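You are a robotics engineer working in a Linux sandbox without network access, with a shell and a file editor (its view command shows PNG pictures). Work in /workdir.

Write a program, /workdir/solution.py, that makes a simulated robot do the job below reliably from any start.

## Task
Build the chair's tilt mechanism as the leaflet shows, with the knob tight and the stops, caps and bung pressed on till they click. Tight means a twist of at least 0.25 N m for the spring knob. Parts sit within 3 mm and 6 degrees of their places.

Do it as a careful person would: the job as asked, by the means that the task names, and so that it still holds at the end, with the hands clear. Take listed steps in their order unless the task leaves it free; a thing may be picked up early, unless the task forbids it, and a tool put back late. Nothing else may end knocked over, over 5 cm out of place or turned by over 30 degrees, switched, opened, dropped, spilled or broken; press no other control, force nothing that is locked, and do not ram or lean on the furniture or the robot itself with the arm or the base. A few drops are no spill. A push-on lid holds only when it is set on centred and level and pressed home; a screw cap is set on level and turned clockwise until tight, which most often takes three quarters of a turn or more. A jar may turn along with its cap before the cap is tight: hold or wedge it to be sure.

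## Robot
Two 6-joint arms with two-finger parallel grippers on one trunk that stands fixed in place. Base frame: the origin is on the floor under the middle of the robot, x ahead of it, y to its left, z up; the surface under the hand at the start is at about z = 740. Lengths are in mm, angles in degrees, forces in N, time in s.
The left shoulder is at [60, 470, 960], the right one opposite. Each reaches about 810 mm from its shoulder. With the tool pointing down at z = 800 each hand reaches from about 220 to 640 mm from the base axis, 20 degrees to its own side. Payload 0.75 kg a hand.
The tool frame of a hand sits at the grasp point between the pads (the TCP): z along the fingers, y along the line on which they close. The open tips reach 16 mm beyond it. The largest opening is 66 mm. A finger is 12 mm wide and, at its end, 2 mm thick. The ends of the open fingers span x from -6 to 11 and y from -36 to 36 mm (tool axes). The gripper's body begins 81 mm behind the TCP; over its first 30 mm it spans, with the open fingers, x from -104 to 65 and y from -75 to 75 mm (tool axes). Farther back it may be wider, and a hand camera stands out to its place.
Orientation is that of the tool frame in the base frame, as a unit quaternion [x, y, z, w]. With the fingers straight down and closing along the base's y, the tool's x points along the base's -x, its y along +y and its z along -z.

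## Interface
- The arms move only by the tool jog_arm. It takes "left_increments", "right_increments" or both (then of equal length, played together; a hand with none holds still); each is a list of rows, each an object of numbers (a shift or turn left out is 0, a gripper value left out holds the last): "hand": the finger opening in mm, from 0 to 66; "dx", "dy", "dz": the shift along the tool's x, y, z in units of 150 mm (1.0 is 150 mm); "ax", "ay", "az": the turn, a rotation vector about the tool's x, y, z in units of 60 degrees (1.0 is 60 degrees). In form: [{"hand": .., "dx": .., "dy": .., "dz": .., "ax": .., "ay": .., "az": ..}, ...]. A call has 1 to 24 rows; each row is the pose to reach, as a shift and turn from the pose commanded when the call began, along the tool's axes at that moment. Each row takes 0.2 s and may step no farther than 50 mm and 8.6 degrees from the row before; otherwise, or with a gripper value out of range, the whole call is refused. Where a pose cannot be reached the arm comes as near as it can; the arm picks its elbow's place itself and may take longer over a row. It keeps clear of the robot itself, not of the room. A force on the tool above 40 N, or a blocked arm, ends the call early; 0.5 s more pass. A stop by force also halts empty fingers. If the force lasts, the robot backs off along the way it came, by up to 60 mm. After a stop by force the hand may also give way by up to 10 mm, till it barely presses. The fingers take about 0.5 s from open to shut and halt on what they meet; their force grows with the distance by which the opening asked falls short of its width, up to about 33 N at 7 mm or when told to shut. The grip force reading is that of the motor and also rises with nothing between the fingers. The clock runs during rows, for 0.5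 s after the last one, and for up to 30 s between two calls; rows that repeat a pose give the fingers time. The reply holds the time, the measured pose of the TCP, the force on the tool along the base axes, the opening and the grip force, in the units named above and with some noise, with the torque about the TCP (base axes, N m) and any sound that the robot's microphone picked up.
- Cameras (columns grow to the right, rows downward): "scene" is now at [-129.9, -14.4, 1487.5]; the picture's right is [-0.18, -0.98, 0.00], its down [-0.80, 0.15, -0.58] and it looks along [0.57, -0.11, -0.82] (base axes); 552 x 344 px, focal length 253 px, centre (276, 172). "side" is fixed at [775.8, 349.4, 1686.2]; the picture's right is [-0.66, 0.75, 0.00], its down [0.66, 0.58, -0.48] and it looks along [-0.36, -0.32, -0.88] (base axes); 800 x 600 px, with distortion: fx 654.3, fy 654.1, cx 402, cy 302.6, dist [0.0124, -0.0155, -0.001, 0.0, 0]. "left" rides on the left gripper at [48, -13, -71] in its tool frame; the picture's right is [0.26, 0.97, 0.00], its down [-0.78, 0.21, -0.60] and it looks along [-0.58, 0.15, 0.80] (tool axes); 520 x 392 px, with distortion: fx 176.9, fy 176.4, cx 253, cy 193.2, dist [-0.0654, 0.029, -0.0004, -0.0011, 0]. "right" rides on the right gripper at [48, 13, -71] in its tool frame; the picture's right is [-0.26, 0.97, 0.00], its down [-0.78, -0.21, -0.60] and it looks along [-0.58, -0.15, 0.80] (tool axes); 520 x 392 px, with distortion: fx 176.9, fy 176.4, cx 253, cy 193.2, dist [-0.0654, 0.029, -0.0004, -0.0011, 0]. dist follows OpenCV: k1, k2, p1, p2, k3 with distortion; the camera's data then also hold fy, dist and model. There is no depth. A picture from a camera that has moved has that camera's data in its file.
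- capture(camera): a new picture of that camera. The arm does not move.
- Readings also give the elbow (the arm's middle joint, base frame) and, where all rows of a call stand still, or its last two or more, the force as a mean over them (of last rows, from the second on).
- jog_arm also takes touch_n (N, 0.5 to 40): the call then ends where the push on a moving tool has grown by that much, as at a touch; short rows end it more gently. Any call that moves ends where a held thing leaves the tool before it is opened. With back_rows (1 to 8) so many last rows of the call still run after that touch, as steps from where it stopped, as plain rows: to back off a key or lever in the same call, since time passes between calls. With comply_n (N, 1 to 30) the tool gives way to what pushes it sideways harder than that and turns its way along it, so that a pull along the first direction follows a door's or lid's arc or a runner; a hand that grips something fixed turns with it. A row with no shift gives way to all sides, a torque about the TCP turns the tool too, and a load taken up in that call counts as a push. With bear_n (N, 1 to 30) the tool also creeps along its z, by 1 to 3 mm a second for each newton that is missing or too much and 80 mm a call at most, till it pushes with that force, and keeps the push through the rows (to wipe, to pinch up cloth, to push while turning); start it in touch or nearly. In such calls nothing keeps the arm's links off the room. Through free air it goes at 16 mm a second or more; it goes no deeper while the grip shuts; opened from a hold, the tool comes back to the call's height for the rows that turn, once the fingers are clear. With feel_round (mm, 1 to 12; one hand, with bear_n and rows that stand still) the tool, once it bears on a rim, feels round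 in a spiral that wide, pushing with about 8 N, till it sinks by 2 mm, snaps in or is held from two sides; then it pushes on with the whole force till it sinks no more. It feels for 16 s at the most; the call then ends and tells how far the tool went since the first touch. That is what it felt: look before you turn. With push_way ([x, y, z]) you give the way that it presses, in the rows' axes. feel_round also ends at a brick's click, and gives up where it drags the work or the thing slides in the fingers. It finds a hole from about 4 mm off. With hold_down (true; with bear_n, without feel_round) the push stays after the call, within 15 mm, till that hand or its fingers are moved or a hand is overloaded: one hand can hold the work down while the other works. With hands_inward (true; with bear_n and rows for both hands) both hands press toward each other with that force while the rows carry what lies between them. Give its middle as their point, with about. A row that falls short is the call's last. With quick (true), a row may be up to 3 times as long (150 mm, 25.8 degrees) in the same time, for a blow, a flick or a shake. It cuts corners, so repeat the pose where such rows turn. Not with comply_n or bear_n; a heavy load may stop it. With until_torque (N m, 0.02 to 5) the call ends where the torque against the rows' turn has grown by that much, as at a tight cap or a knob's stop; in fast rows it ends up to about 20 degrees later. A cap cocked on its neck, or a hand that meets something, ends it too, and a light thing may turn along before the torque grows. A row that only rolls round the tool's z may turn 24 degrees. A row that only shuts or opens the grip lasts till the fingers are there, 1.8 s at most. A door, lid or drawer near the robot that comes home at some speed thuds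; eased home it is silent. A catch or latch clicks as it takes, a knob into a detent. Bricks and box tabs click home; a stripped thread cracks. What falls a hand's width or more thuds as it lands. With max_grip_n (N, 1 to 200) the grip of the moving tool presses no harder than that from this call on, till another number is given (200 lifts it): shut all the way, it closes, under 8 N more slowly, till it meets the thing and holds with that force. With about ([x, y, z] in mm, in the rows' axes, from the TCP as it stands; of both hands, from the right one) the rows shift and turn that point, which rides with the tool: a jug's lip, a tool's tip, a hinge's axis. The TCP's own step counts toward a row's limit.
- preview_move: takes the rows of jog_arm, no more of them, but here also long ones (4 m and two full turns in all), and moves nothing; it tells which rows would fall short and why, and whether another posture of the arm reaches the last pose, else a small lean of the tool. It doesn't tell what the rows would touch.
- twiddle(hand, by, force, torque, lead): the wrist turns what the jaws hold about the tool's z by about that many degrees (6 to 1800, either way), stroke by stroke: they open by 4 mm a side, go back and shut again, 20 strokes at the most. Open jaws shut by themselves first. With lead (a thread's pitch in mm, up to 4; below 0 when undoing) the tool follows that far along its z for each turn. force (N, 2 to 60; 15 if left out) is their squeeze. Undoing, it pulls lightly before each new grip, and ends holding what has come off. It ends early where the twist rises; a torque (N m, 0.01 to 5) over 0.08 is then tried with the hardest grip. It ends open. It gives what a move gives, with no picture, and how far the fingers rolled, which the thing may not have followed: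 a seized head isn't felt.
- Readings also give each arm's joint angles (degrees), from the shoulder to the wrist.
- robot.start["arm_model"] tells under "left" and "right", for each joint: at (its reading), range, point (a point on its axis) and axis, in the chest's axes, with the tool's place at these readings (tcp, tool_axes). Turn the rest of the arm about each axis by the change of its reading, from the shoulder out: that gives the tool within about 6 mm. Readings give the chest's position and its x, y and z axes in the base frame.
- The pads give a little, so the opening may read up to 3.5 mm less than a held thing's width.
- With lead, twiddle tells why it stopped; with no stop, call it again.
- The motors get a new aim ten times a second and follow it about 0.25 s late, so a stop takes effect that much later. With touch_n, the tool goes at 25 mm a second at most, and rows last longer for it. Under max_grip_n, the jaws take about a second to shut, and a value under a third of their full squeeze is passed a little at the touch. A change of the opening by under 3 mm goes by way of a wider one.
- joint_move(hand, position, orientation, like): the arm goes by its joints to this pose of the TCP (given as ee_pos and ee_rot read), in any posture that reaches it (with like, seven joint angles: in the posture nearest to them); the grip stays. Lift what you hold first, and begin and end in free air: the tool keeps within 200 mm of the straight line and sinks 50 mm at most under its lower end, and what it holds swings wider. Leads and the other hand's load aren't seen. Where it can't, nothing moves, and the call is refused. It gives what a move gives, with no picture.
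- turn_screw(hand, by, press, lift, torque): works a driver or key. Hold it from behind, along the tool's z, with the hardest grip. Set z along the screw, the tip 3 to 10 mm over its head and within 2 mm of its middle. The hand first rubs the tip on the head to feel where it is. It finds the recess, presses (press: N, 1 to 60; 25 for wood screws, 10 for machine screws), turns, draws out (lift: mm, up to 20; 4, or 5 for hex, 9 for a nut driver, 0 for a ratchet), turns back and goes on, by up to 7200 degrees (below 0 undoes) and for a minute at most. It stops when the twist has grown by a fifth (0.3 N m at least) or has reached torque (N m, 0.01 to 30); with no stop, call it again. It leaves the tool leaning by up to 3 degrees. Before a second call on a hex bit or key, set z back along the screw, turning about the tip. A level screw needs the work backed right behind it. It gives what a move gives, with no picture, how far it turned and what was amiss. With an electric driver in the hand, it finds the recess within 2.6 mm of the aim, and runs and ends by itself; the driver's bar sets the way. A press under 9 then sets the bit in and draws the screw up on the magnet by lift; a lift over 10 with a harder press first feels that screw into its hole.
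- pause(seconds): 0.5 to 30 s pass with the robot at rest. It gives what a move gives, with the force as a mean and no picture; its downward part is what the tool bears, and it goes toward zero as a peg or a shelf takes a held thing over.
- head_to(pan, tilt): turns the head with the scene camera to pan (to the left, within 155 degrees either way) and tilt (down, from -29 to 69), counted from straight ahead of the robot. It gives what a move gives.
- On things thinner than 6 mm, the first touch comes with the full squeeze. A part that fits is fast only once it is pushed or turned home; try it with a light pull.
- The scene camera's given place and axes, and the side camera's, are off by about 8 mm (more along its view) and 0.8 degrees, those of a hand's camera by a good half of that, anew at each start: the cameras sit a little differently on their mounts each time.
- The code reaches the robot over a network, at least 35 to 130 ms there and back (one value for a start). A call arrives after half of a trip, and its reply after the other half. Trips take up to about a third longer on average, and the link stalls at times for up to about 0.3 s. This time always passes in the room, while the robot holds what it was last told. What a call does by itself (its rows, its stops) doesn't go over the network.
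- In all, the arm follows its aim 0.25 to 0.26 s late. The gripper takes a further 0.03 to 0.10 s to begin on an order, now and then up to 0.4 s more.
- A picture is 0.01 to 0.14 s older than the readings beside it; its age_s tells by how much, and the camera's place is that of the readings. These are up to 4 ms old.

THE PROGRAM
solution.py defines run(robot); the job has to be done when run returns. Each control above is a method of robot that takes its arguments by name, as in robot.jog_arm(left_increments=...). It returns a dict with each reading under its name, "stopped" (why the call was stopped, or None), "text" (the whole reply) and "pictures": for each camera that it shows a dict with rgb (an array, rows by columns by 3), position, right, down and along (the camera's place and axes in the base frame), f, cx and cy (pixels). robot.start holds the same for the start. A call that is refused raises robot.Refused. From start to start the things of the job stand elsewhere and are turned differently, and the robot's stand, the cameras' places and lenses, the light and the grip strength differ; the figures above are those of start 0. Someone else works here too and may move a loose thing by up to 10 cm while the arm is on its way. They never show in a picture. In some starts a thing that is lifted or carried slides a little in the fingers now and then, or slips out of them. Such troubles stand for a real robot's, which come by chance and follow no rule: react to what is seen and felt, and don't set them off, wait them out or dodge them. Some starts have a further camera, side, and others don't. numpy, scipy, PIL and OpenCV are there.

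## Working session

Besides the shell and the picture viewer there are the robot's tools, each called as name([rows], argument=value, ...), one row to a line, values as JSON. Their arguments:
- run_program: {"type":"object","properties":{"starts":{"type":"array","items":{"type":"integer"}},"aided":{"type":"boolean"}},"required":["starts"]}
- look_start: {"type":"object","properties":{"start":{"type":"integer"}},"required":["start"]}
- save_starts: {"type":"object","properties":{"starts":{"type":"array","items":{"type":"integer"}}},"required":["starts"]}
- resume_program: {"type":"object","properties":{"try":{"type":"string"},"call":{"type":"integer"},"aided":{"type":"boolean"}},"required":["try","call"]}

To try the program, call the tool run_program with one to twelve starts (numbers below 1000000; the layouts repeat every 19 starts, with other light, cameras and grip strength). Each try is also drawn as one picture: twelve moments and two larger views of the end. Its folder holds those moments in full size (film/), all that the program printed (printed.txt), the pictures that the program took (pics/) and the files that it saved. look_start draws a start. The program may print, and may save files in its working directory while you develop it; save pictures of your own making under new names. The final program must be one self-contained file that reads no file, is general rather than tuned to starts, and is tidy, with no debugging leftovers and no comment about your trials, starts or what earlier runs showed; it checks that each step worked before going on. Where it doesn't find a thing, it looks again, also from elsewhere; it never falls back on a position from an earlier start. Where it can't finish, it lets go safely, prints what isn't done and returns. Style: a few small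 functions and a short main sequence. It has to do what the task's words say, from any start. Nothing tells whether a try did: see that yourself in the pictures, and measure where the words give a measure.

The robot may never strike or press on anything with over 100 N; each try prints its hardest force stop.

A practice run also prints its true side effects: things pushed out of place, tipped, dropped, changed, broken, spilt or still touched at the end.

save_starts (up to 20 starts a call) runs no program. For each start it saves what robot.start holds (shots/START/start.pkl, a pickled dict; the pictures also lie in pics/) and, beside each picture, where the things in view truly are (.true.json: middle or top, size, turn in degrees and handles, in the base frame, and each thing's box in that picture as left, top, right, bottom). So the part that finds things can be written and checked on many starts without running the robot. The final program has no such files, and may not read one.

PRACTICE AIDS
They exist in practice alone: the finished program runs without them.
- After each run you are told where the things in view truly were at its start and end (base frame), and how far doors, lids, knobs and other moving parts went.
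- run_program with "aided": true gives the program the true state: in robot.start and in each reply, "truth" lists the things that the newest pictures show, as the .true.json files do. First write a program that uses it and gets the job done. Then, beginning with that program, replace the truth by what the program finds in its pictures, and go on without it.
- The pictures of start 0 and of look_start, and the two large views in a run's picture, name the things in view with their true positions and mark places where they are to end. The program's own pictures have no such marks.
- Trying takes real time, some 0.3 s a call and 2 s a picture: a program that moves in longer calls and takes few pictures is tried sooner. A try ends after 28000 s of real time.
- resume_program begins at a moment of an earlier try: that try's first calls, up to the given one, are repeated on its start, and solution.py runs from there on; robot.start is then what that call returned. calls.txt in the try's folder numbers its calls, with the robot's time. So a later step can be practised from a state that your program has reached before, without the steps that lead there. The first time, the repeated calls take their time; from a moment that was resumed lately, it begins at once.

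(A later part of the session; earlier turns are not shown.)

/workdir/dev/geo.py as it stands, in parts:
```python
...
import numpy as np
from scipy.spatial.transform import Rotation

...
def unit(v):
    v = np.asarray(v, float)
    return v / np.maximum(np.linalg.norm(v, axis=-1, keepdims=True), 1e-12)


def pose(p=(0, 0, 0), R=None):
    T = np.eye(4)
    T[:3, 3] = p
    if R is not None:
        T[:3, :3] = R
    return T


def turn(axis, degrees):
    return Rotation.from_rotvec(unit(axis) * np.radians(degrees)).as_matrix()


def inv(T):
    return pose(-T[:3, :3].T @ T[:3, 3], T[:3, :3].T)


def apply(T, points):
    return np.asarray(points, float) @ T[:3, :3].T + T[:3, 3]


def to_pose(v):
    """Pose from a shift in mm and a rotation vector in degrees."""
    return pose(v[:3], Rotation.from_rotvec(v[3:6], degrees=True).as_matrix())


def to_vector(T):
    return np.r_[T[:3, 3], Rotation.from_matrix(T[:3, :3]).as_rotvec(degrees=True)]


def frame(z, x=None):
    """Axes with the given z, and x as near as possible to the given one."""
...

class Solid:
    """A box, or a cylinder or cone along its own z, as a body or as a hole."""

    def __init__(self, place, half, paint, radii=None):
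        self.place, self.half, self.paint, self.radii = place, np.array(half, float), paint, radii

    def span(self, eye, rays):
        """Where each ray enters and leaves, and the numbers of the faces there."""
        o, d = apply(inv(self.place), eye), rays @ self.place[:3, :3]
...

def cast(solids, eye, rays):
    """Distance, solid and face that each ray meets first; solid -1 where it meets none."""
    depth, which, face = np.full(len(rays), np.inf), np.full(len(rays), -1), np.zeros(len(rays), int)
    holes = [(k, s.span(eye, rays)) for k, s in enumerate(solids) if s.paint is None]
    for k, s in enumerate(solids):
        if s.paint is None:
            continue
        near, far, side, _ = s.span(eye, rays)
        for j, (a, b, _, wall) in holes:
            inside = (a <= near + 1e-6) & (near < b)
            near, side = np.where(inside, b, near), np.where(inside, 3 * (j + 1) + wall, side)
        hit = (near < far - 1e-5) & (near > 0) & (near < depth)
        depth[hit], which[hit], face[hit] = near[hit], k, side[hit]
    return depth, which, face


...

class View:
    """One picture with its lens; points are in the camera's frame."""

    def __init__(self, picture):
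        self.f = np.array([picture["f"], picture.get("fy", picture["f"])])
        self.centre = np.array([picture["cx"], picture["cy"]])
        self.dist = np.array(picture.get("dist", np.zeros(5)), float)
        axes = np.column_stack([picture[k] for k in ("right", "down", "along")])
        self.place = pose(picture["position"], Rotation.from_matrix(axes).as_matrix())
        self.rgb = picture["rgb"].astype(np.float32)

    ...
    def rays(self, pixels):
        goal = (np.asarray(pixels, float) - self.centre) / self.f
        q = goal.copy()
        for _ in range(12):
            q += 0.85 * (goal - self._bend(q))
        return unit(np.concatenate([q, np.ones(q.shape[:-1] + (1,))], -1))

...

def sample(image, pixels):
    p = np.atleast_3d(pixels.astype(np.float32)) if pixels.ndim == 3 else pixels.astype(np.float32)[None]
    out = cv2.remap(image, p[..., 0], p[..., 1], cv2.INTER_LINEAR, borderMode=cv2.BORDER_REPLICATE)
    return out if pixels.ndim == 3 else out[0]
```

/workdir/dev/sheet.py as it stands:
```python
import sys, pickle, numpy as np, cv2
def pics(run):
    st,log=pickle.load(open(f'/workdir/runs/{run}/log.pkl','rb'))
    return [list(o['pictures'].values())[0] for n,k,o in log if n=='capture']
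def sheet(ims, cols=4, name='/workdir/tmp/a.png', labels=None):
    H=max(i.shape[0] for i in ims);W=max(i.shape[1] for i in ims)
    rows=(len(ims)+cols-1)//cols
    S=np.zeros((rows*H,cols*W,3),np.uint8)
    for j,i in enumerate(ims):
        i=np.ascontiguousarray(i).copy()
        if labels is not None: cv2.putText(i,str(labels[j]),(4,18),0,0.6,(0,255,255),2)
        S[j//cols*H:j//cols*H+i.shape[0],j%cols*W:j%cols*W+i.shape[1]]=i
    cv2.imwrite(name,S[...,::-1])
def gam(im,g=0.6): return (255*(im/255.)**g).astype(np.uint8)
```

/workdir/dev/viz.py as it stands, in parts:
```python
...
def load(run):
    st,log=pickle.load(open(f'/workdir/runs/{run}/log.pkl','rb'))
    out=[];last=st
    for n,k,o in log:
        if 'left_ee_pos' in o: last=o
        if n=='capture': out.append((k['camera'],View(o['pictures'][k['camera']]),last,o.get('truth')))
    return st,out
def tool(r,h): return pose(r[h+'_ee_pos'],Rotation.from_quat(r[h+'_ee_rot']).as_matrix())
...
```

View /workdir/tmp/a.png

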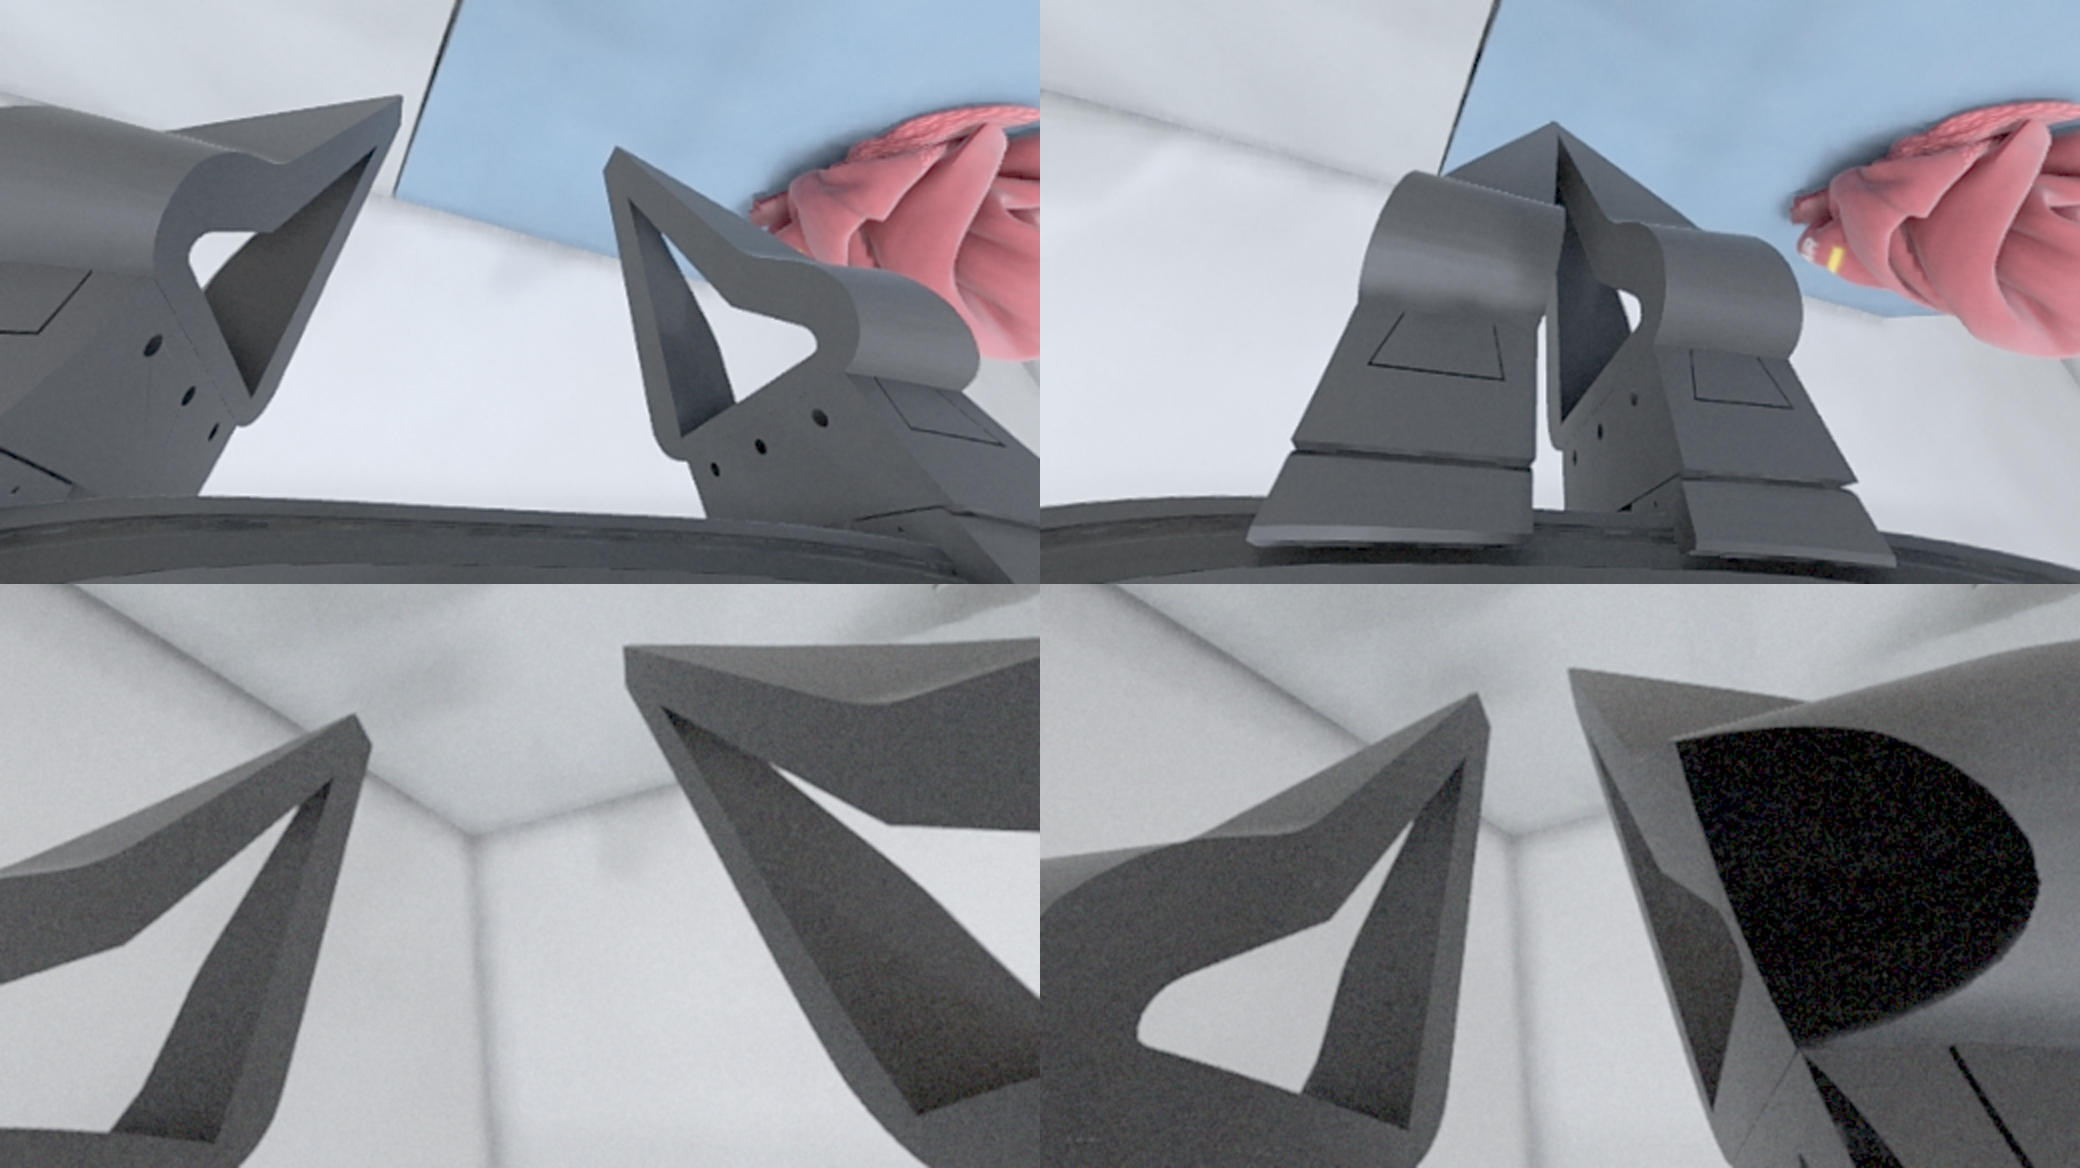

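```bash
cd /workdir/dev; cat > t3.py <<'E'
from viz import *
from scipy.optimize import least_squares
st,V=load('004_start2')
for h,i in(('left',0),('right',4)):
    print(h,to_vector(inv(tool(V[i][2],h))@V[i][1].place), (inv(tool(V[i][2],h))@V[i][1].place)[:3,:3].T.round(4).tolist())
def tri(obs):
    A=np.zeros((3,3));b=np.zeros(3)
    for i,h,s,g,uv in obs:
        v=V[i][1];M=inv(tool(V[i][2],h))@v.place
        d=M[:3,:3]@v.rays(np.array([uv[0]/2,uv[1]/2+100]));o=M[:3,3].copy()
        d[1]*=s;o[1]=o[1]*s-g/2
        Q=np.eye(3)-np.outer(d,d);A+=Q;b+=Q@o
    return np.linalg.solve(A,b)
for n,l,r in (('A',(402,96),(617,146)),('D',(400,122),(604,172)),('E',(265,410),(655,435)),('win',(378,146),(629,198)),('win2',(252,397),(682,437)),('bend',(270,165),(740,252)),('bulge',(155,270),(860,330))):
    print(n,tri([(0,'left',-1,66,l),(0,'left',1,66,r)]))
for n,l,r in (('A',(355,130),(624,62)),('D',(372,161),(626,100)),('win',(331,194),(662,122)),('win2',(217,558),(918,530))):
    print(n,tri([(4,'right',-1,66,l),(4,'right',1,66,r)]))
E
python3 t3.py
```

```text
left [ 48.29 -12.13 -70.88 -31.15 -23.96  72.3 ] [[0.2583, 0.9661, 0.0006], [-0.7752, 0.2076, -0.5966], [-0.5765, 0.1537, 0.8025]]
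right [ 48.01  12.95 -70.51 -25.76 -33.41 100.7 ] [[-0.2545, 0.9671, -0.0001], [-0.7752, -0.2041, -0.5978], [-0.5782, -0.1521, 0.8016]]
A [11.08 -5.46  8.43]
D [ 3.51 -5.6   8.19]
E [-12.97  -1.99 -50.03]
win [ 6.75 -4.86 -7.96]
win2 [ -6.35  -1.78 -51.61]
bend [ 17.24   2.27 -32.93]
bulge [ 26.65  -4.04 -54.75]
A [19.95 -2.05  3.03]
D [11.58 -2.38  2.26]
win [ 14.81  -0.67 -14.92]
win2 [ -3.46   4.48 -63.66]
```

```bash
cd /workdir/dev; python3 - <<'E'
s=open('geo.py').read()
a=s.index('class Solid'); b=s.index('def cast')
new='''def dots(a, b, step):
    """Points and tangents along a straight edge."""
    n = max(2, int(round(np.linalg.norm(b - a) / step)))
    return np.c_[a + np.outer((np.arange(n) + 0.5) / n, b - a), np.tile(unit(b - a), (n, 1))]


class Block:
    """A convex body with flat faces. Without paint it is a hole."""

    def __init__(self, corners, paint):
        self.place, self.paint, self.corners = np.eye(4), paint, np.array(corners, float)
        self.planes = np.unique(ConvexHull(self.corners).equations.round(7) + 0.0, axis=0)
        on = np.abs(self.corners @ self.planes[:, :3].T + self.planes[:, 3]) < 1e-4
        self.sides = [(self.corners[i], self.corners[j])
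                      for i in range(len(on)) for j in range(i) if (on[i] & on[j]).sum() > 1]

    def span(self, eye, rays):
        """Where each ray enters and leaves, and the numbers of the faces there."""
        slope = rays @ self.planes[:, :3].T
        t = -(self.planes[:, :3] @ eye + self.planes[:, 3]) / np.where(slope == 0, 1e-9, slope)
        near, far = np.where(slope < 0, t, -np.inf), np.where(slope >= 0, t, np.inf)
        return near.max(1), far.min(1), near.argmax(1), far.argmin(1)

    def edges(self, eye, step):
        return np.vstack([dots(a, b, step) for a, b in self.sides])


class Rod:
    """A cylinder or a blunt cone along an axis. Without paint it is a hole."""

    def __init__(self, radius, start, end, paint, at=(0, 0, 0), axis=Z):
        self.place = pose(np.add(at, axis * start), frame(axis * np.sign(end - start)))
        self.paint, self.radii, self.length = paint, np.broadcast_to(radius, 2), abs(end - start)
        self.taper = (self.radii[1] - self.radii[0]) / self.length
        self.corners = np.array([(r * np.cos(a), r * np.sin(a), z) for r, z in zip(self.radii, (0, self.length))
                                 for a in np.arange(8) * np.pi / 4])

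    def span(self, eye, rays):
        dz = np.where(rays[:, 2] == 0, 1e-9, rays[:, 2])
        flat = np.sort(np.c_[-eye[2] / dz, (self.length - eye[2]) / dz], axis=1)
        r, dr = self.radii[0] + self.taper * eye[2], self.taper * dz
        A, B = (rays[:, :2] ** 2).sum(1) - dr * dr + 1e-12, rays[:, :2] @ eye[:2] - r * dr
        root = np.sqrt(np.maximum(B * B - A * (eye[:2] @ eye[:2] - r * r), 0))
        a, b = (-B - root) / A, (-B + root) / A
        a, b = np.where((A < 0) & (dr < 0), -np.inf, a), np.where((A < 0) & (dr > 0), np.inf, b)
        return np.maximum(a, flat[:, 0]), np.minimum(b, flat[:, 1]), 1 * (a > flat[:, 0]), 1 * (b < flat[:, 1])

    def edges(self, eye, step):
        out = []
        for r, z in zip(self.radii, (0, self.length)):
            a = np.linspace(0, 2 * np.pi, max(12, int(round(6.3 * r / step))), endpoint=False)
            out.append(np.c_[r * np.cos(a), r * np.sin(a), 0 * a + z, -np.sin(a), np.cos(a), 0 * a])
        wide = np.arccos(np.clip((self.radii[0] + self.taper * eye[2]) / max(np.hypot(*eye[:2]), 1e-6), -1, 1))
        for a in np.arctan2(eye[1], eye[0]) + np.array([-wide, wide]):
            side = np.array([np.cos(a), np.sin(a), 0])
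            out.append(dots(side * self.radii[0], side * self.radii[1] + Z * self.length, step))
        return np.vstack(out)


def box(xs, ys, zs, paint):
    return Block([(x, y, z) for x in xs for y in ys for z in zs], paint)


'''
c=s.index('class View')
cast='''def cast(bodies, rays):
    """Distance, paint and face that each ray from the origin meets first.

    A body is a list of solids with its pose; its holes go through that body alone.
    """
    depth, paint, face = np.full(len(rays), np.inf), np.full(len(rays), "", "U8"), np.full(len(rays), -1)
    count = 0
    for solids, T in bodies:
        spans = []
        for s in solids:
            back = inv(T @ s.place)
            spans.append(s.span(back[:3, 3], rays @ back[:3, :3].T))
        holes = [span for s, span in zip(solids, spans) if s.paint is None]
        for s, (near, far, side, _) in zip(solids, spans):
            count += 1000
            if s.paint is None:
                continue
            for k, (a, b, _, wall) in enumerate(holes):
                inside = (a <= near + 1e-6) & (near < b)
                near, side = np.where(inside, b, near), np.where(inside, 20 * (k + 1) + wall, side)
            hit = (near < far - 1e-5) & (far > 0) & (near < depth)
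            depth[hit], paint[hit], face[hit] = near[hit], s.paint, count + side[hit]
    return depth, paint, face


'''
s=s[:a]+new+cast+s[c:]
s=s.replace('from scipy.spatial.transform','from scipy.spatial import ConvexHull\nfrom scipy.spatial.transform')
s=s[:s.index('def sample')]
open('geo.py','w').write(s)
E
cat > edge.py <<'E'
from geo import *

HUES = {"yellow": (0.13, -1.3), "red": (1.35, 0.0), "blue": (-0.7, 0.6), "orange": (0.85, -0.75),
        "green": (-1.0, -0.45), "brass": (0.3, -1.2)}


def look_of(view, paint):
    """A map that is high where the picture has this paint."""
    if paint not in view.maps:
        if "rgb" not in view.maps:
            small = view.rgb[::4, ::4].reshape(-1, 3) + 4
            grey = small[(np.ptp(np.log(small), axis=1) < 0.3) & (small.mean(1) > 70)]
            white = np.median(grey / grey[:, 1:2], axis=0) if len(grey) > 200 else np.ones(3)
            view.maps["rgb"] = np.log(cv2.GaussianBlur(view.rgb, (0, 0), 0.6) / white + 8).astype(np.float32)
        r, g, b = cv2.split(view.maps["rgb"])
        tint = np.hypot(r - g, b - g)
        if paint == "":
            out = 0 * g
        elif paint in ("dark", "finger"):
            out = -np.maximum(g, r)
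        elif paint in ("steel", "white"):
            out = 0.5 * b - 1.5 * tint
        else:
            along = unit(HUES[paint])
            u, v = (r - g) * along[0] + (b - g) * along[1], (r - g) * along[1] - (b - g) * along[0]
            out = np.clip(u - np.abs(v), 0, 1.5)
        view.maps[paint] = out.astype(np.float32)
    return view.maps[paint]


def sample(image, pixels):
    p = pixels.astype(np.float32)
    return cv2.remap(image, p[..., 0], p[..., 1], cv2.INTER_LINEAR, borderMode=cv2.BORDER_REPLICATE)


def outline(view, body, others=(), step=2.5, creases=False):
    """The body's visible edges between unlike paints: points in its own frame, normals, paints."""
    solids, T = body
    rows = []
    for s in solids:
        e = s.edges(inv(T @ s.place)[:3, 3], step)
        rows.append(np.c_[apply(s.place, e[:, :3]), e[:, 3:] @ s.place[:3, :3].T])
    rows = np.vstack(rows)
    P = apply(T, rows[:, :3])
    uv = view.pixels(P)
    keep = (P[:, 2] > 15) & view.inside(uv, 4)
    rows, P, uv = rows[keep], P[keep], uv[keep]
    along = unit(view.pixels(P + 0.05 * rows[:, 3:] @ T[:3, :3].T) - uv)
    normal = np.c_[along[:, 1], -along[:, 0]]
    offsets = np.array([-2.0, -0.15, 0.15, 2.0])[:, None, None]
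    depth, paint, face = (a.reshape(4, -1) for a in
                          cast([body, *others], view.rays(uv + offsets * normal).reshape(-1, 3)))
    far = np.linalg.norm(P, axis=1)
    keep = (depth[1:3].max(0) > far - 1.0) & (np.abs(depth[1:3].min(0) - far) < 4)
    keep &= (paint[1] != paint[2]) | (creases & (face[1] != face[2]))
    keep &= (paint[0] == paint[1]) & (paint[2] == paint[3]) & ~np.any(paint == "veil", axis=0)
    return rows[keep, :3], normal[keep], paint[1, keep], paint[2, keep]


def contrast(view, pixels, behind, ahead):
    """For rows of pixels across edges: how much more each looks like the paint behind than the one ahead."""
    out = np.zeros(pixels.shape[:2], np.float32)
    for paints, sign in ((behind, 1), (ahead, -1)):
        for paint in set(paints):
            out[paints == paint] += sign * sample(look_of(view, paint), pixels[paints == paint])
    return out


def find_edges(view, uv, normal, behind, ahead, reach):
    """How far along its normal each edge lies in the picture, and how clear it is."""
    s = np.arange(-reach - 2, reach + 2.1, 0.5)
    pixels = uv[:, None] + s[:, None] * normal[:, None]
    level = contrast(view, pixels, behind, ahead)
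    fall = level[:, 2:-6] - level[:, 6:-2]
    same = behind == ahead
    if same.any():
        level = sample(look_of(view, "dark"), pixels[same])
        fall[same] = np.abs(level[:, 2:-6] - level[:, 6:-2])
    best = (np.sqrt(np.maximum(fall, 0)) * np.exp(-0.5 * (s[4:-4] / (1.2 * reach)) ** 2)).argmax(1)
    rows = np.arange(len(uv))
    shift = s[4:-4][best]
    for _ in range(2):
        colours = sample(view.rgb, uv[:, None] + (shift[:, None] + np.arange(-4, 5) * 0.4)[..., None] * normal[:, None])
        jump = colours[:, 0] - colours[:, -1]
        share = np.einsum("nsc,nc->ns", colours - colours[:, -1:], jump) / ((jump ** 2).sum(1)[:, None] + 1e-6)
        shift = shift + np.clip((np.clip(share, -0.2, 1.2).sum(1) - 4.5) * 0.4, -0.6, 0.6)
    clear = np.clip((fall[rows, best] - 0.06) / 0.2, 0, 1) * np.clip(np.linalg.norm(jump, axis=1) / 25, 0, 1)
    return shift, clear


def fit(scenes, spread, reaches=(8, 5, 3, 2), start=None, step=2.5, creases=False):
    """Moves models onto their edges in pictures.

    A scene is (view, solids, pose in the camera as a function of the unknowns, other bodies
    as such a function). The unknowns are expected at zero within their spread. Returns them,
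    their covariance, and for each scene the count of edge points that fit and of all.
    """
    spread = np.asarray(spread, float)
    x = np.zeros(len(spread)) if start is None else np.array(start, float)
    for reach in reaches:
        found = []
        for view, solids, where, others in scenes:
            P, normal, behind, ahead = outline(view, (solids, where(x)), others(x), step, creases)
            uv = view.pixels(apply(where(x), P))
            shift, clear = find_edges(view, uv, normal, behind, ahead, reach) if len(P) else (uv[:, 0], uv[:, 0])
            found.append((view, where, P, normal, uv + shift[:, None] * normal, clear))

        def misses(x):
            return np.concatenate([((view.pixels(apply(where(x), P)) - goal) * normal).sum(1)
                                   for view, where, P, normal, goal, _ in found])

        clear = np.concatenate([f[-1] for f in found])
        r = misses(x)
        J = np.column_stack([(misses(x + d) - r) / 0.01 for d in 0.01 * np.eye(len(x))])
        for scale in np.geomspace(reach, max(0.45, reach / 6), 6):
            w = clear / (1 + (r / scale) ** 2) ** 2 / max(0.7, scale) ** 2
            information = J.T @ (w[:, None] * J) + np.diag(spread ** -2)
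            x = x - np.linalg.solve(information, J.T @ (w * r) + x / spread ** 2)
            r = misses(x)
    good = np.split((np.abs(r) < 1) & (clear > 0.2), np.cumsum([len(f[2]) for f in found])[:-1])
    fit.last = found, r, w
    return x, np.linalg.inv(information), [(int(g.sum()), len(g)) for g in good]
E
sed -i 's/        self.rgb = picture\["rgb"\].astype(np.float32)/        self.rgb, self.maps = picture["rgb"].astype(np.float32), {}/' geo.py
cat > viz.py <<'E'
from edge import *
import pickle
from sheet import sheet, gam
np.set_printoptions(precision=2, suppress=True, linewidth=200)
def overlay(view, body=None, others=(), z=3, g=0.7, im=None, col=(0,255,0), step=1.5, creases=True):
    if im is None: im=cv2.resize((255*(view.rgb/255)**g).astype(np.uint8),None,fx=z,fy=z,interpolation=cv2.INTER_CUBIC)
    if body is None: return im
    P=outline(view,body,others,step,creases)[0]
    return marks(im,view.pixels(apply(body[1],P)),z,col)
def marks(im,uv,z,col,r=12):
    for p in uv: cv2.circle(im,tuple(np.round(((p+0.5)*z-0.5)*16).astype(int)),r,col,-1,cv2.LINE_AA,4)
    return im
def load(run):
    st,log=pickle.load(open(f'/workdir/runs/{run}/log.pkl','rb'))
    out=[];last=st
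    for n,k,o in log:
        if 'left_ee_pos' in o: last=o
        if n=='capture': out.append((k['camera'],View(o['pictures'][k['camera']]),last,o.get('truth')))
    return st,out
def tool(r,h): return pose(r[h+'_ee_pos'],Rotation.from_quat(r[h+'_ee_rot']).as_matrix())
def tpose(t,z=None):
    c=list(t['centre']); 
    if z is not None: c[2]=z
    return pose(c,turn(Z,t['yaw']))
E
cat > t4.py <<'E'
from viz import *
from scipy.optimize import least_squares
def mount(h):
    s=1 if h=='left' else -1
    return pose((48,-13*s,-71),Rotation.from_matrix(np.array([[.2565*s,.9665,0],[-.775,.2058*s,-.597],[-.577,.153*s,.802]]).T).as_matrix())
# silhouette lines of a finger: tip front, tip back, back root, outer front start/end
g0=dict(ax=5,dx=-3,ex=-20,ey=3,ty=1.0,cx=14,cy=17)
names=list(g0)
def lines(g,gap,s):
    A=np.array([g['ax'],0,16]);D=np.array([g['dx'],0,16]);E=np.array([g['ex'],g['ey'],-40]);A2=np.array([g['ax'],g['ty'],16]);C=np.array([g['cx'],g['cy'],-20])
    f=lambda p:(p+[0,gap/2,0])*[1,s,1]
    L=[(A,D,np.linspace(.3,.7,4)),(D,E,np.linspace(.06,.85,22)),(A2,C,np.linspace(.08,.7,18))]
    if gap<40: L=L[2:]
    return np.vstack([f(a)+np.outer(t,f(b)-f(a)) for a,b,t in L]),np.vstack([np.tile(unit(f(b)-f(a)),(len(t),1)) for a,b,t in L]),f(np.array([0,6,-12.]))
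def pts(g,gap,view,T):
    P=[];N=[]
    for s in(-1,1):
        p,t,c=lines(g,gap,s);uv=view.pixels(apply(T,p));a=unit(view.pixels(apply(T,p+.05*t))-uv);n=np.c_[a[:,1],-a[:,0]]
        n*=np.sign(((uv-view.pixels(apply(T,c)))*n).sum(1))[:,None];P.append(uv);N.append(n)
    return np.vstack(P),np.vstack(N)
sets=[]
for r in('004_start2','004_start5','004_start7','004_start15'):
    st,V=load(r)
    for h,o in(('left',0),('right',4)): sets.append((h,[(V[o+i][1],gap) for i,gap in((0,66),(1,45),(3,0))]))
for i in range(19):
    if i in(2,5,7,15):continue
    s=pickle.load(open(f'/workdir/shots/{i}/start.pkl','rb'))
    for h in('left','right'): sets.append((h,[(View(s['pictures'][h]),66)]))
def cam(h,x): return inv(pose(x[:3])@mount(h)@to_pose(np.r_[0,0,0,x[3:]]))
xs=np.zeros((len(sets),6));g=dict(g0)
for k,(h,obs) in enumerate(sets):
    view,gap=obs[0];D=cv2.GaussianBlur(np.clip(look_of(view,'dark'),-4.7,-4),(0,0),1.5);best=-9
    for d in np.array(np.meshgrid(*[np.arange(-12,13,1.5)]*3)).reshape(3,-1).T[::1]:
        if k==0 or True:
            if 'Pn' not in globals(): Pn=np.vstack([lines(g,66,s)[0] for s in(-1,1)])
            if d[0]==-12 and d[1]==-12 and d[2]==-12: uv0,n=pts(g,66,view,cam(h,np.zeros(6)));T=cam(h,np.zeros(6))
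            uv=view.pixels(apply(T,Pn-d));sc=(sample(D,(uv-3*n)[None])-sample(D,(uv+3*n)[None])).mean()
            if sc>best: best=sc;xs[k,:3]=d
for reach in(8,6,4,3,2):
    F=[]
    for k,(h,obs) in enumerate(sets):
        for view,gap in obs:
            uv,n=pts(g,gap,view,cam(h,xs[k]));sh,cl=find_edges(view,uv,n,np.full(len(uv),'dark'),np.full(len(uv),''),reach);F.append((k,h,view,gap,uv+sh[:,None]*n,n,cl))
    def res(v):
        gg=dict(zip(names,v[:7]));x=v[7:].reshape(-1,6);L={gap:np.vstack([lines(gg,gap,s)[0] for s in(-1,1)]) for gap in(66,45,0)}
        r=[((view.pixels(apply(cam(h,x[k]),L[gap]))-goal)*n).sum(1)*cl for k,h,view,gap,goal,n,cl in F]
        return np.concatenate(r+[(x/[10,10,10,1.2,1.2,1.2]).ravel()*.7])
    v0=np.r_[[g[n] for n in names],xs.ravel()]
    from scipy.sparse import lil_matrix
    S=lil_matrix((len(res(v0)),len(v0)));i=0
    for f in F: S[i:i+len(f[4]),:7]=1;S[i:i+len(f[4]),7+6*f[0]:13+6*f[0]]=1;i+=len(f[4])
    for j in range(xs.size): S[i+j,7+j]=1
    o=least_squares(res,v0,loss='cauchy',f_scale=max(.4,reach/4),jac_sparsity=S,max_nfev=25,x_scale='jac')
    g=dict(zip(names,o.x[:7]));xs=o.x[7:].reshape(-1,6);print({k:round(v,2) for k,v in g.items()},np.median(np.abs(o.fun)),(np.abs(o.fun)>1).mean())
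print(xs[:8]);print(xs.mean(0),xs.std(0),np.abs(xs).max(0))
pickle.dump((g,xs),open('fing.pkl','wb'))
ims=[]
for k in(0,1,4,7):
    h,obs=sets[k]
    for view,gap in obs: ims.append(marks(overlay(view,z=2,g=.5),pts(g,gap,view,cam(h,xs[k]))[0],2,(0,255,0))[200:600,200:850])
sheet(ims,3)
E
time python3 t4.py
```

```text
{'ax': np.float64(5.63), 'dx': np.float64(-4.21), 'ex': np.float64(-20.2), 'ey': np.float64(3.52), 'ty': np.float64(1.1), 'cx': np.float64(13.49), 'cy': np.float64(15.41)} 0.2139123419184903 0.06507449605609114
{'ax': np.float64(5.75), 'dx': np.float64(-4.31), 'ex': np.float64(-20.73), 'ey': np.float64(3.79), 'ty': np.float64(0.63), 'cx': np.float64(13.67), 'cy': np.float64(15.05)} 0.16663280727407542 0.044697633654688866
{'ax': np.float64(5.79), 'dx': np.float64(-4.32), 'ex': np.float64(-21.08), 'ey': np.float64(3.97), 'ty': np.float64(0.41), 'cx': np.float64(13.7), 'cy': np.float64(14.93)} 0.13777095778865592 0.028921998247151623
{'ax': np.float64(5.82), 'dx': np.float64(-4.31), 'ex': np.float64(-21.32), 'ey': np.float64(4.08), 'ty': np.float64(0.3), 'cx': np.float64(13.71), 'cy': np.float64(14.89)} 0.1241563575741566 0.019281332164767746
{'ax': np.float64(5.83), 'dx': np.float64(-4.3), 'ex': np.float64(-21.48), 'ey': np.float64(4.16), 'ty': np.float64(0.29), 'cx': np.float64(13.71), 'cy': np.float64(14.86)} 0.11301049358231216 0.014022787028921999
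[[  2.66  -1.34  -9.38  -0.06  -0.05   0.25]
 [-12.46   0.72   8.15  -0.16   0.31  -0.09]
 [ -0.09   3.21   5.38  -0.16  -0.13   0.17]
 [ -2.82  -2.77   3.41   0.     0.4    0.39]
 [ -2.    -1.19  -2.83  -0.35  -0.12   0.03]
 [ -6.67  -0.01   2.67  -0.05   0.44   0.59]
 [ -3.36  -4.46  -1.08  -0.01  -0.29  -0.45]
 [ -2.9   -5.45  -2.2   -0.11   0.23   0.38]]
[-3.03  0.11  0.03 -0.07  0.04  0.04] [3.62 3.3  4.97 0.16 0.23 0.47] [12.46  8.67 12.61  0.65  0.44  1.6 ]
real	0m26.352s
user	0m25.182s
sys	0m0.762s
```

View /workdir/tmp/a.png

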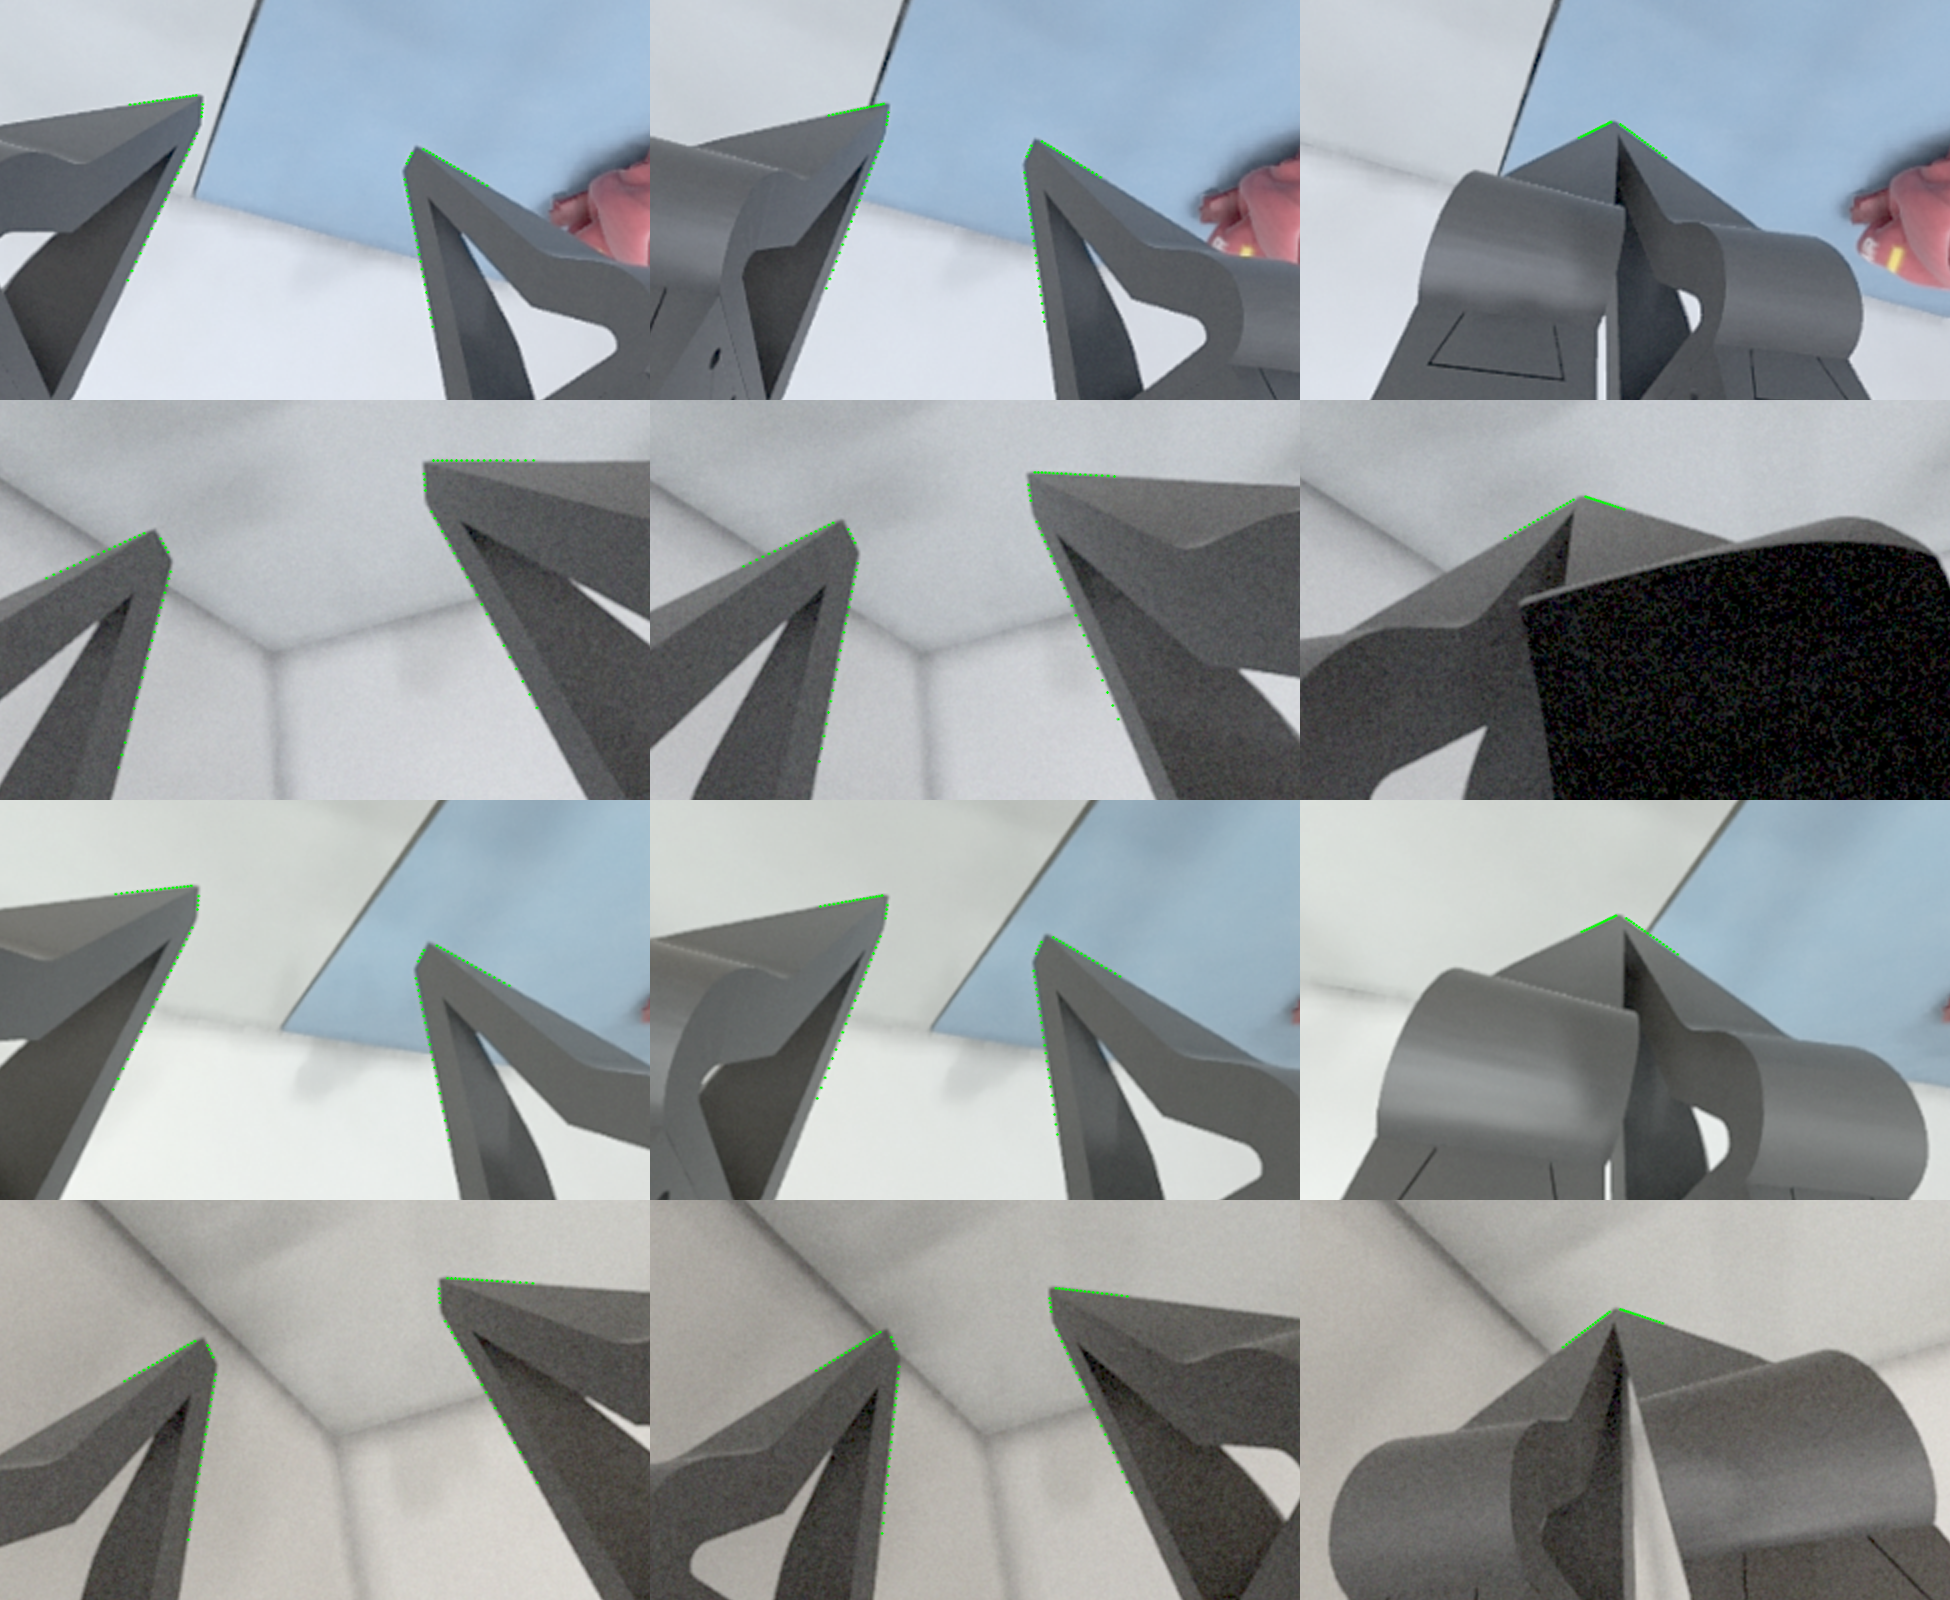

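```bash
cd /workdir/dev; cat > fing.py <<'E'
from edge import *
def nominal(h):
    s=1 if h=='left' else -1
    return pose((48,-13*s,-71),Rotation.from_matrix(np.array([[.2565*s,.9665,0],[-.775,.2058*s,-.597],[-.577,.153*s,.802]]).T).as_matrix())
WEDGE = [(8.5, 0, 16), (-1.6, 0, 16), (8.5, 0.3, 16), (-1.6, 0.3, 16), (18.8, 19.3, -31), (18.8, 0, -31),
         (-14.8, 0, -31), (-14.8, 19.3, -31)]
ROOT = [(x, y, z) for y in (0, 20) for x, z in ((19, -31), (-15, -31), (-24, -58), (-24, -90), (36, -90), (36, -52), (32, -44))]
def fingers(paint='veil'):
    return [[Block(np.multiply(WEDGE,(1,s,1)),paint),Block(np.multiply(ROOT,(1,s,1)),'veil')] for s in (-1,1)]
F=fingers()
def jaws(T,gap): return [(f,T@pose((0,s*gap/2,0))) for f,s in zip(F,(-1,1))]
E
cat > t5.py <<'E'
from viz import *
from fing import *
g,xs=pickle.load(open('fing.pkl','rb'));xs[:,0]+=2.7
M={}
ims=[]
k=0
for r in('004_start2','004_start5','004_start7','004_start15'):
    st,V=load(r)
    for h,o in(('left',0),('right',4)):
        m=pose(xs[k,:3])@nominal(h)@to_pose(np.r_[0,0,0,xs[k,3:]]);M[r[9:],h]=m;k+=1
        if k in(1,2,8):
          for i,gap in((0,66),(2,22),(3,0)):
            v=V[o+i][1];uv=np.stack(np.meshgrid(np.arange(520),np.arange(392)),-1).reshape(-1,2)
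            d,p,f=cast(jaws(inv(m),gap),v.rays(uv));im=gam(v.rgb,.5);mk=(p=='veil').reshape(392,520)
            im[mk,0]=im[mk,0]*.5+127;ims.append(im[80:])
pickle.dump(M,open('mounts.pkl','wb'))
sheet(ims,3)
E
python3 t5.py
```

```text
(no output)
```

View /workdir/tmp/a.png

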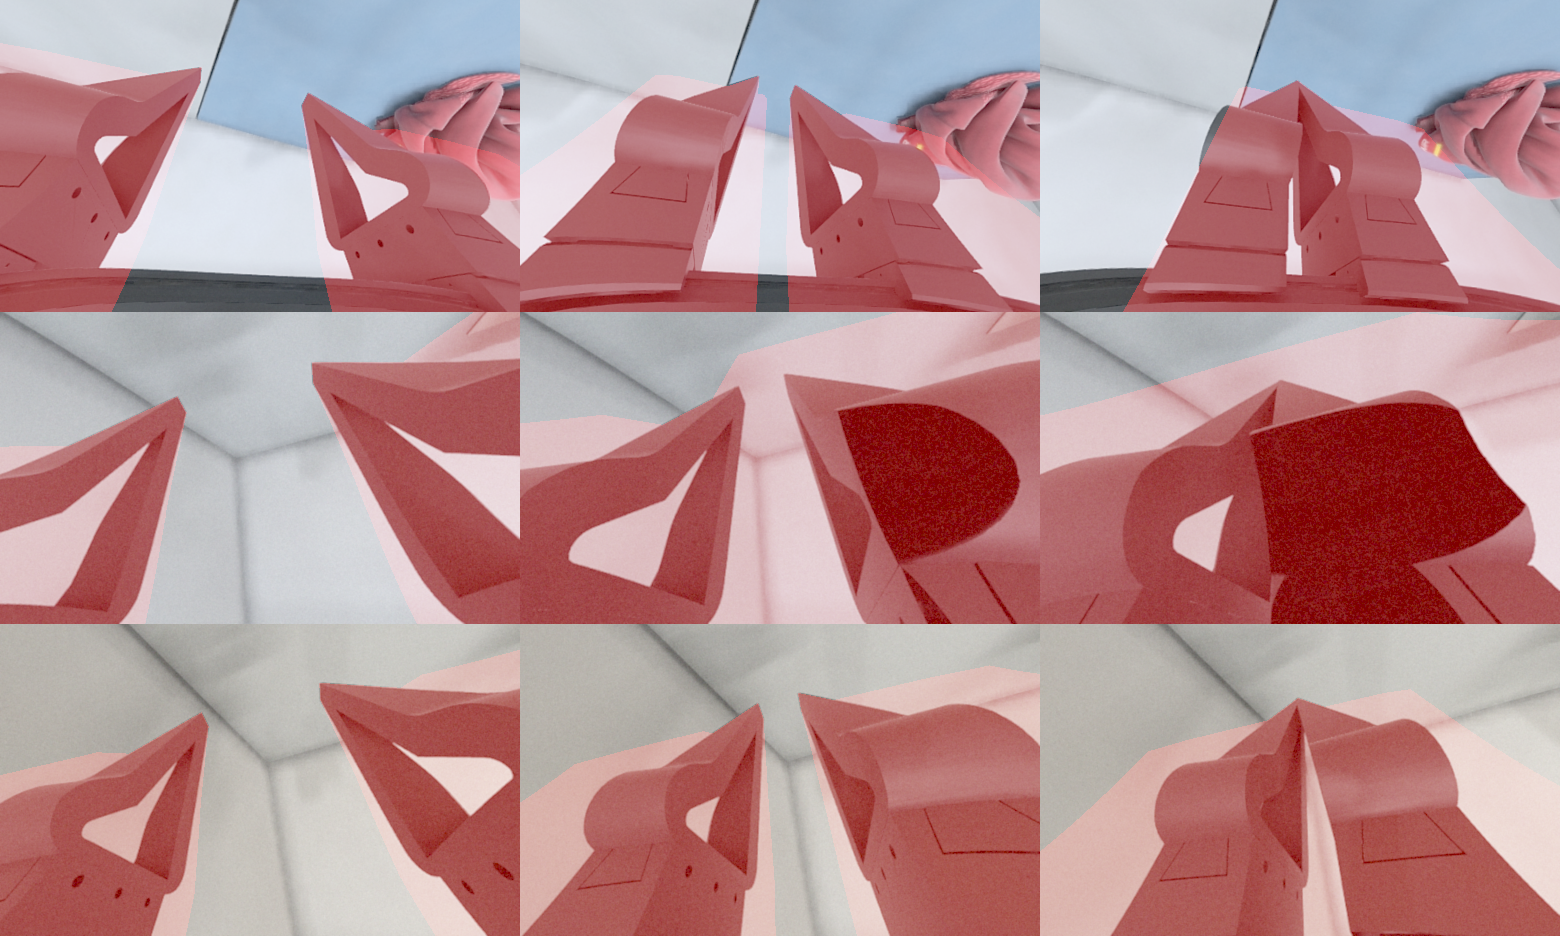

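```bash
cd /workdir/dev; cat > t6.py <<'E'
from viz import *
from fing import *
from scipy.optimize import minimize
from scipy.ndimage import binary_fill_holes
M=pickle.load(open('mounts.pkl','rb'))
D=[]
for r in('004_start2','004_start5','004_start7','004_start15'):
    st,V=load(r)
    for h,o in(('left',0),('right',4)):
        for i,gap in((0,66),(1,45),(2,22),(3,0)):
            v=V[o+i][1];g=cv2.GaussianBlur(v.rgb.max(2),(0,0),1);mk=binary_fill_holes(g<0.55*np.percentile(g,80))
            uv=np.stack(np.meshgrid(np.arange(60,460,4),np.arange(100,270,4)),-1).reshape(-1,2)
            D.append((v,inv(M[r[9:],h]),gap,v.rays(uv),mk[uv[:,1],uv[:,0]]))
def model(p):
    r,cx,cz,y0,y1,yw,zz=p
    W=[(8.5,0,16),(-1.6,0,16),(8.5,.3,16),(-1.6,.3,16)]+[(x,y,zz) for x in(8.5+(16-zz)*.219,-1.6-(16-zz)*.3) for y in(yw,.3+(16-zz)*.405)]
    return [[Block(np.multiply(W,(1,s,1)),'veil'),Rod(r,s*y0,s*y1,'veil',(cx,0,cz),Y),Block(np.multiply([(x,y,z) for y in(y0,y1) for x,z in((W[4][0],zz),(W[6][0],zz),(cx+r*.4,cz+r*.9),(cx+r*.9,cz-r*.4),(cx+r*.5,-80),(-22,-80),(-22,-52))],(1,s,1)),'veil')] for s in(-1,1)]
def cost(p):
    F=model(p);c=0
    for v,T,gap,rays,mk in D:
        m=cast([(f,T@pose((0,s*gap/2,0))) for f,s in zip(F,(-1,1))],rays)[1]=='veil'
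        c+=(m&~mk).sum()+2*(mk&~m).sum()
    return c
p0=np.array([10,22,-52,2,20,1.5,-30.])
o=minimize(cost,p0,method='Nelder-Mead',options=dict(initial_simplex=np.vstack([p0,p0+2*np.eye(7)]),maxfev=250))
print(o.x,o.fun,cost(p0));F=model(o.x);ims=[]
for j in(0,2,3,4,6,7,28,30,31):
    v,T,gap,_,_=D[j];uv=np.stack(np.meshgrid(np.arange(520),np.arange(392)),-1).reshape(-1,2)
    mk=(cast([(f,T@pose((0,s*gap/2,0))) for f,s in zip(F,(-1,1))],v.rays(uv))[1]=='veil').reshape(392,520);im=gam(v.rgb,.5);im[mk,0]=im[mk,0]*.5+127;ims.append(im[80:300])
sheet(ims,3)
E
time python3 t6.py
```

```text
[ 13.18  14.8  -51.19   4.77  24.29   3.89 -35.57] 6814.0 11375
real	0m32.440s
user	0m33.889s
sys	0m0.357s
```

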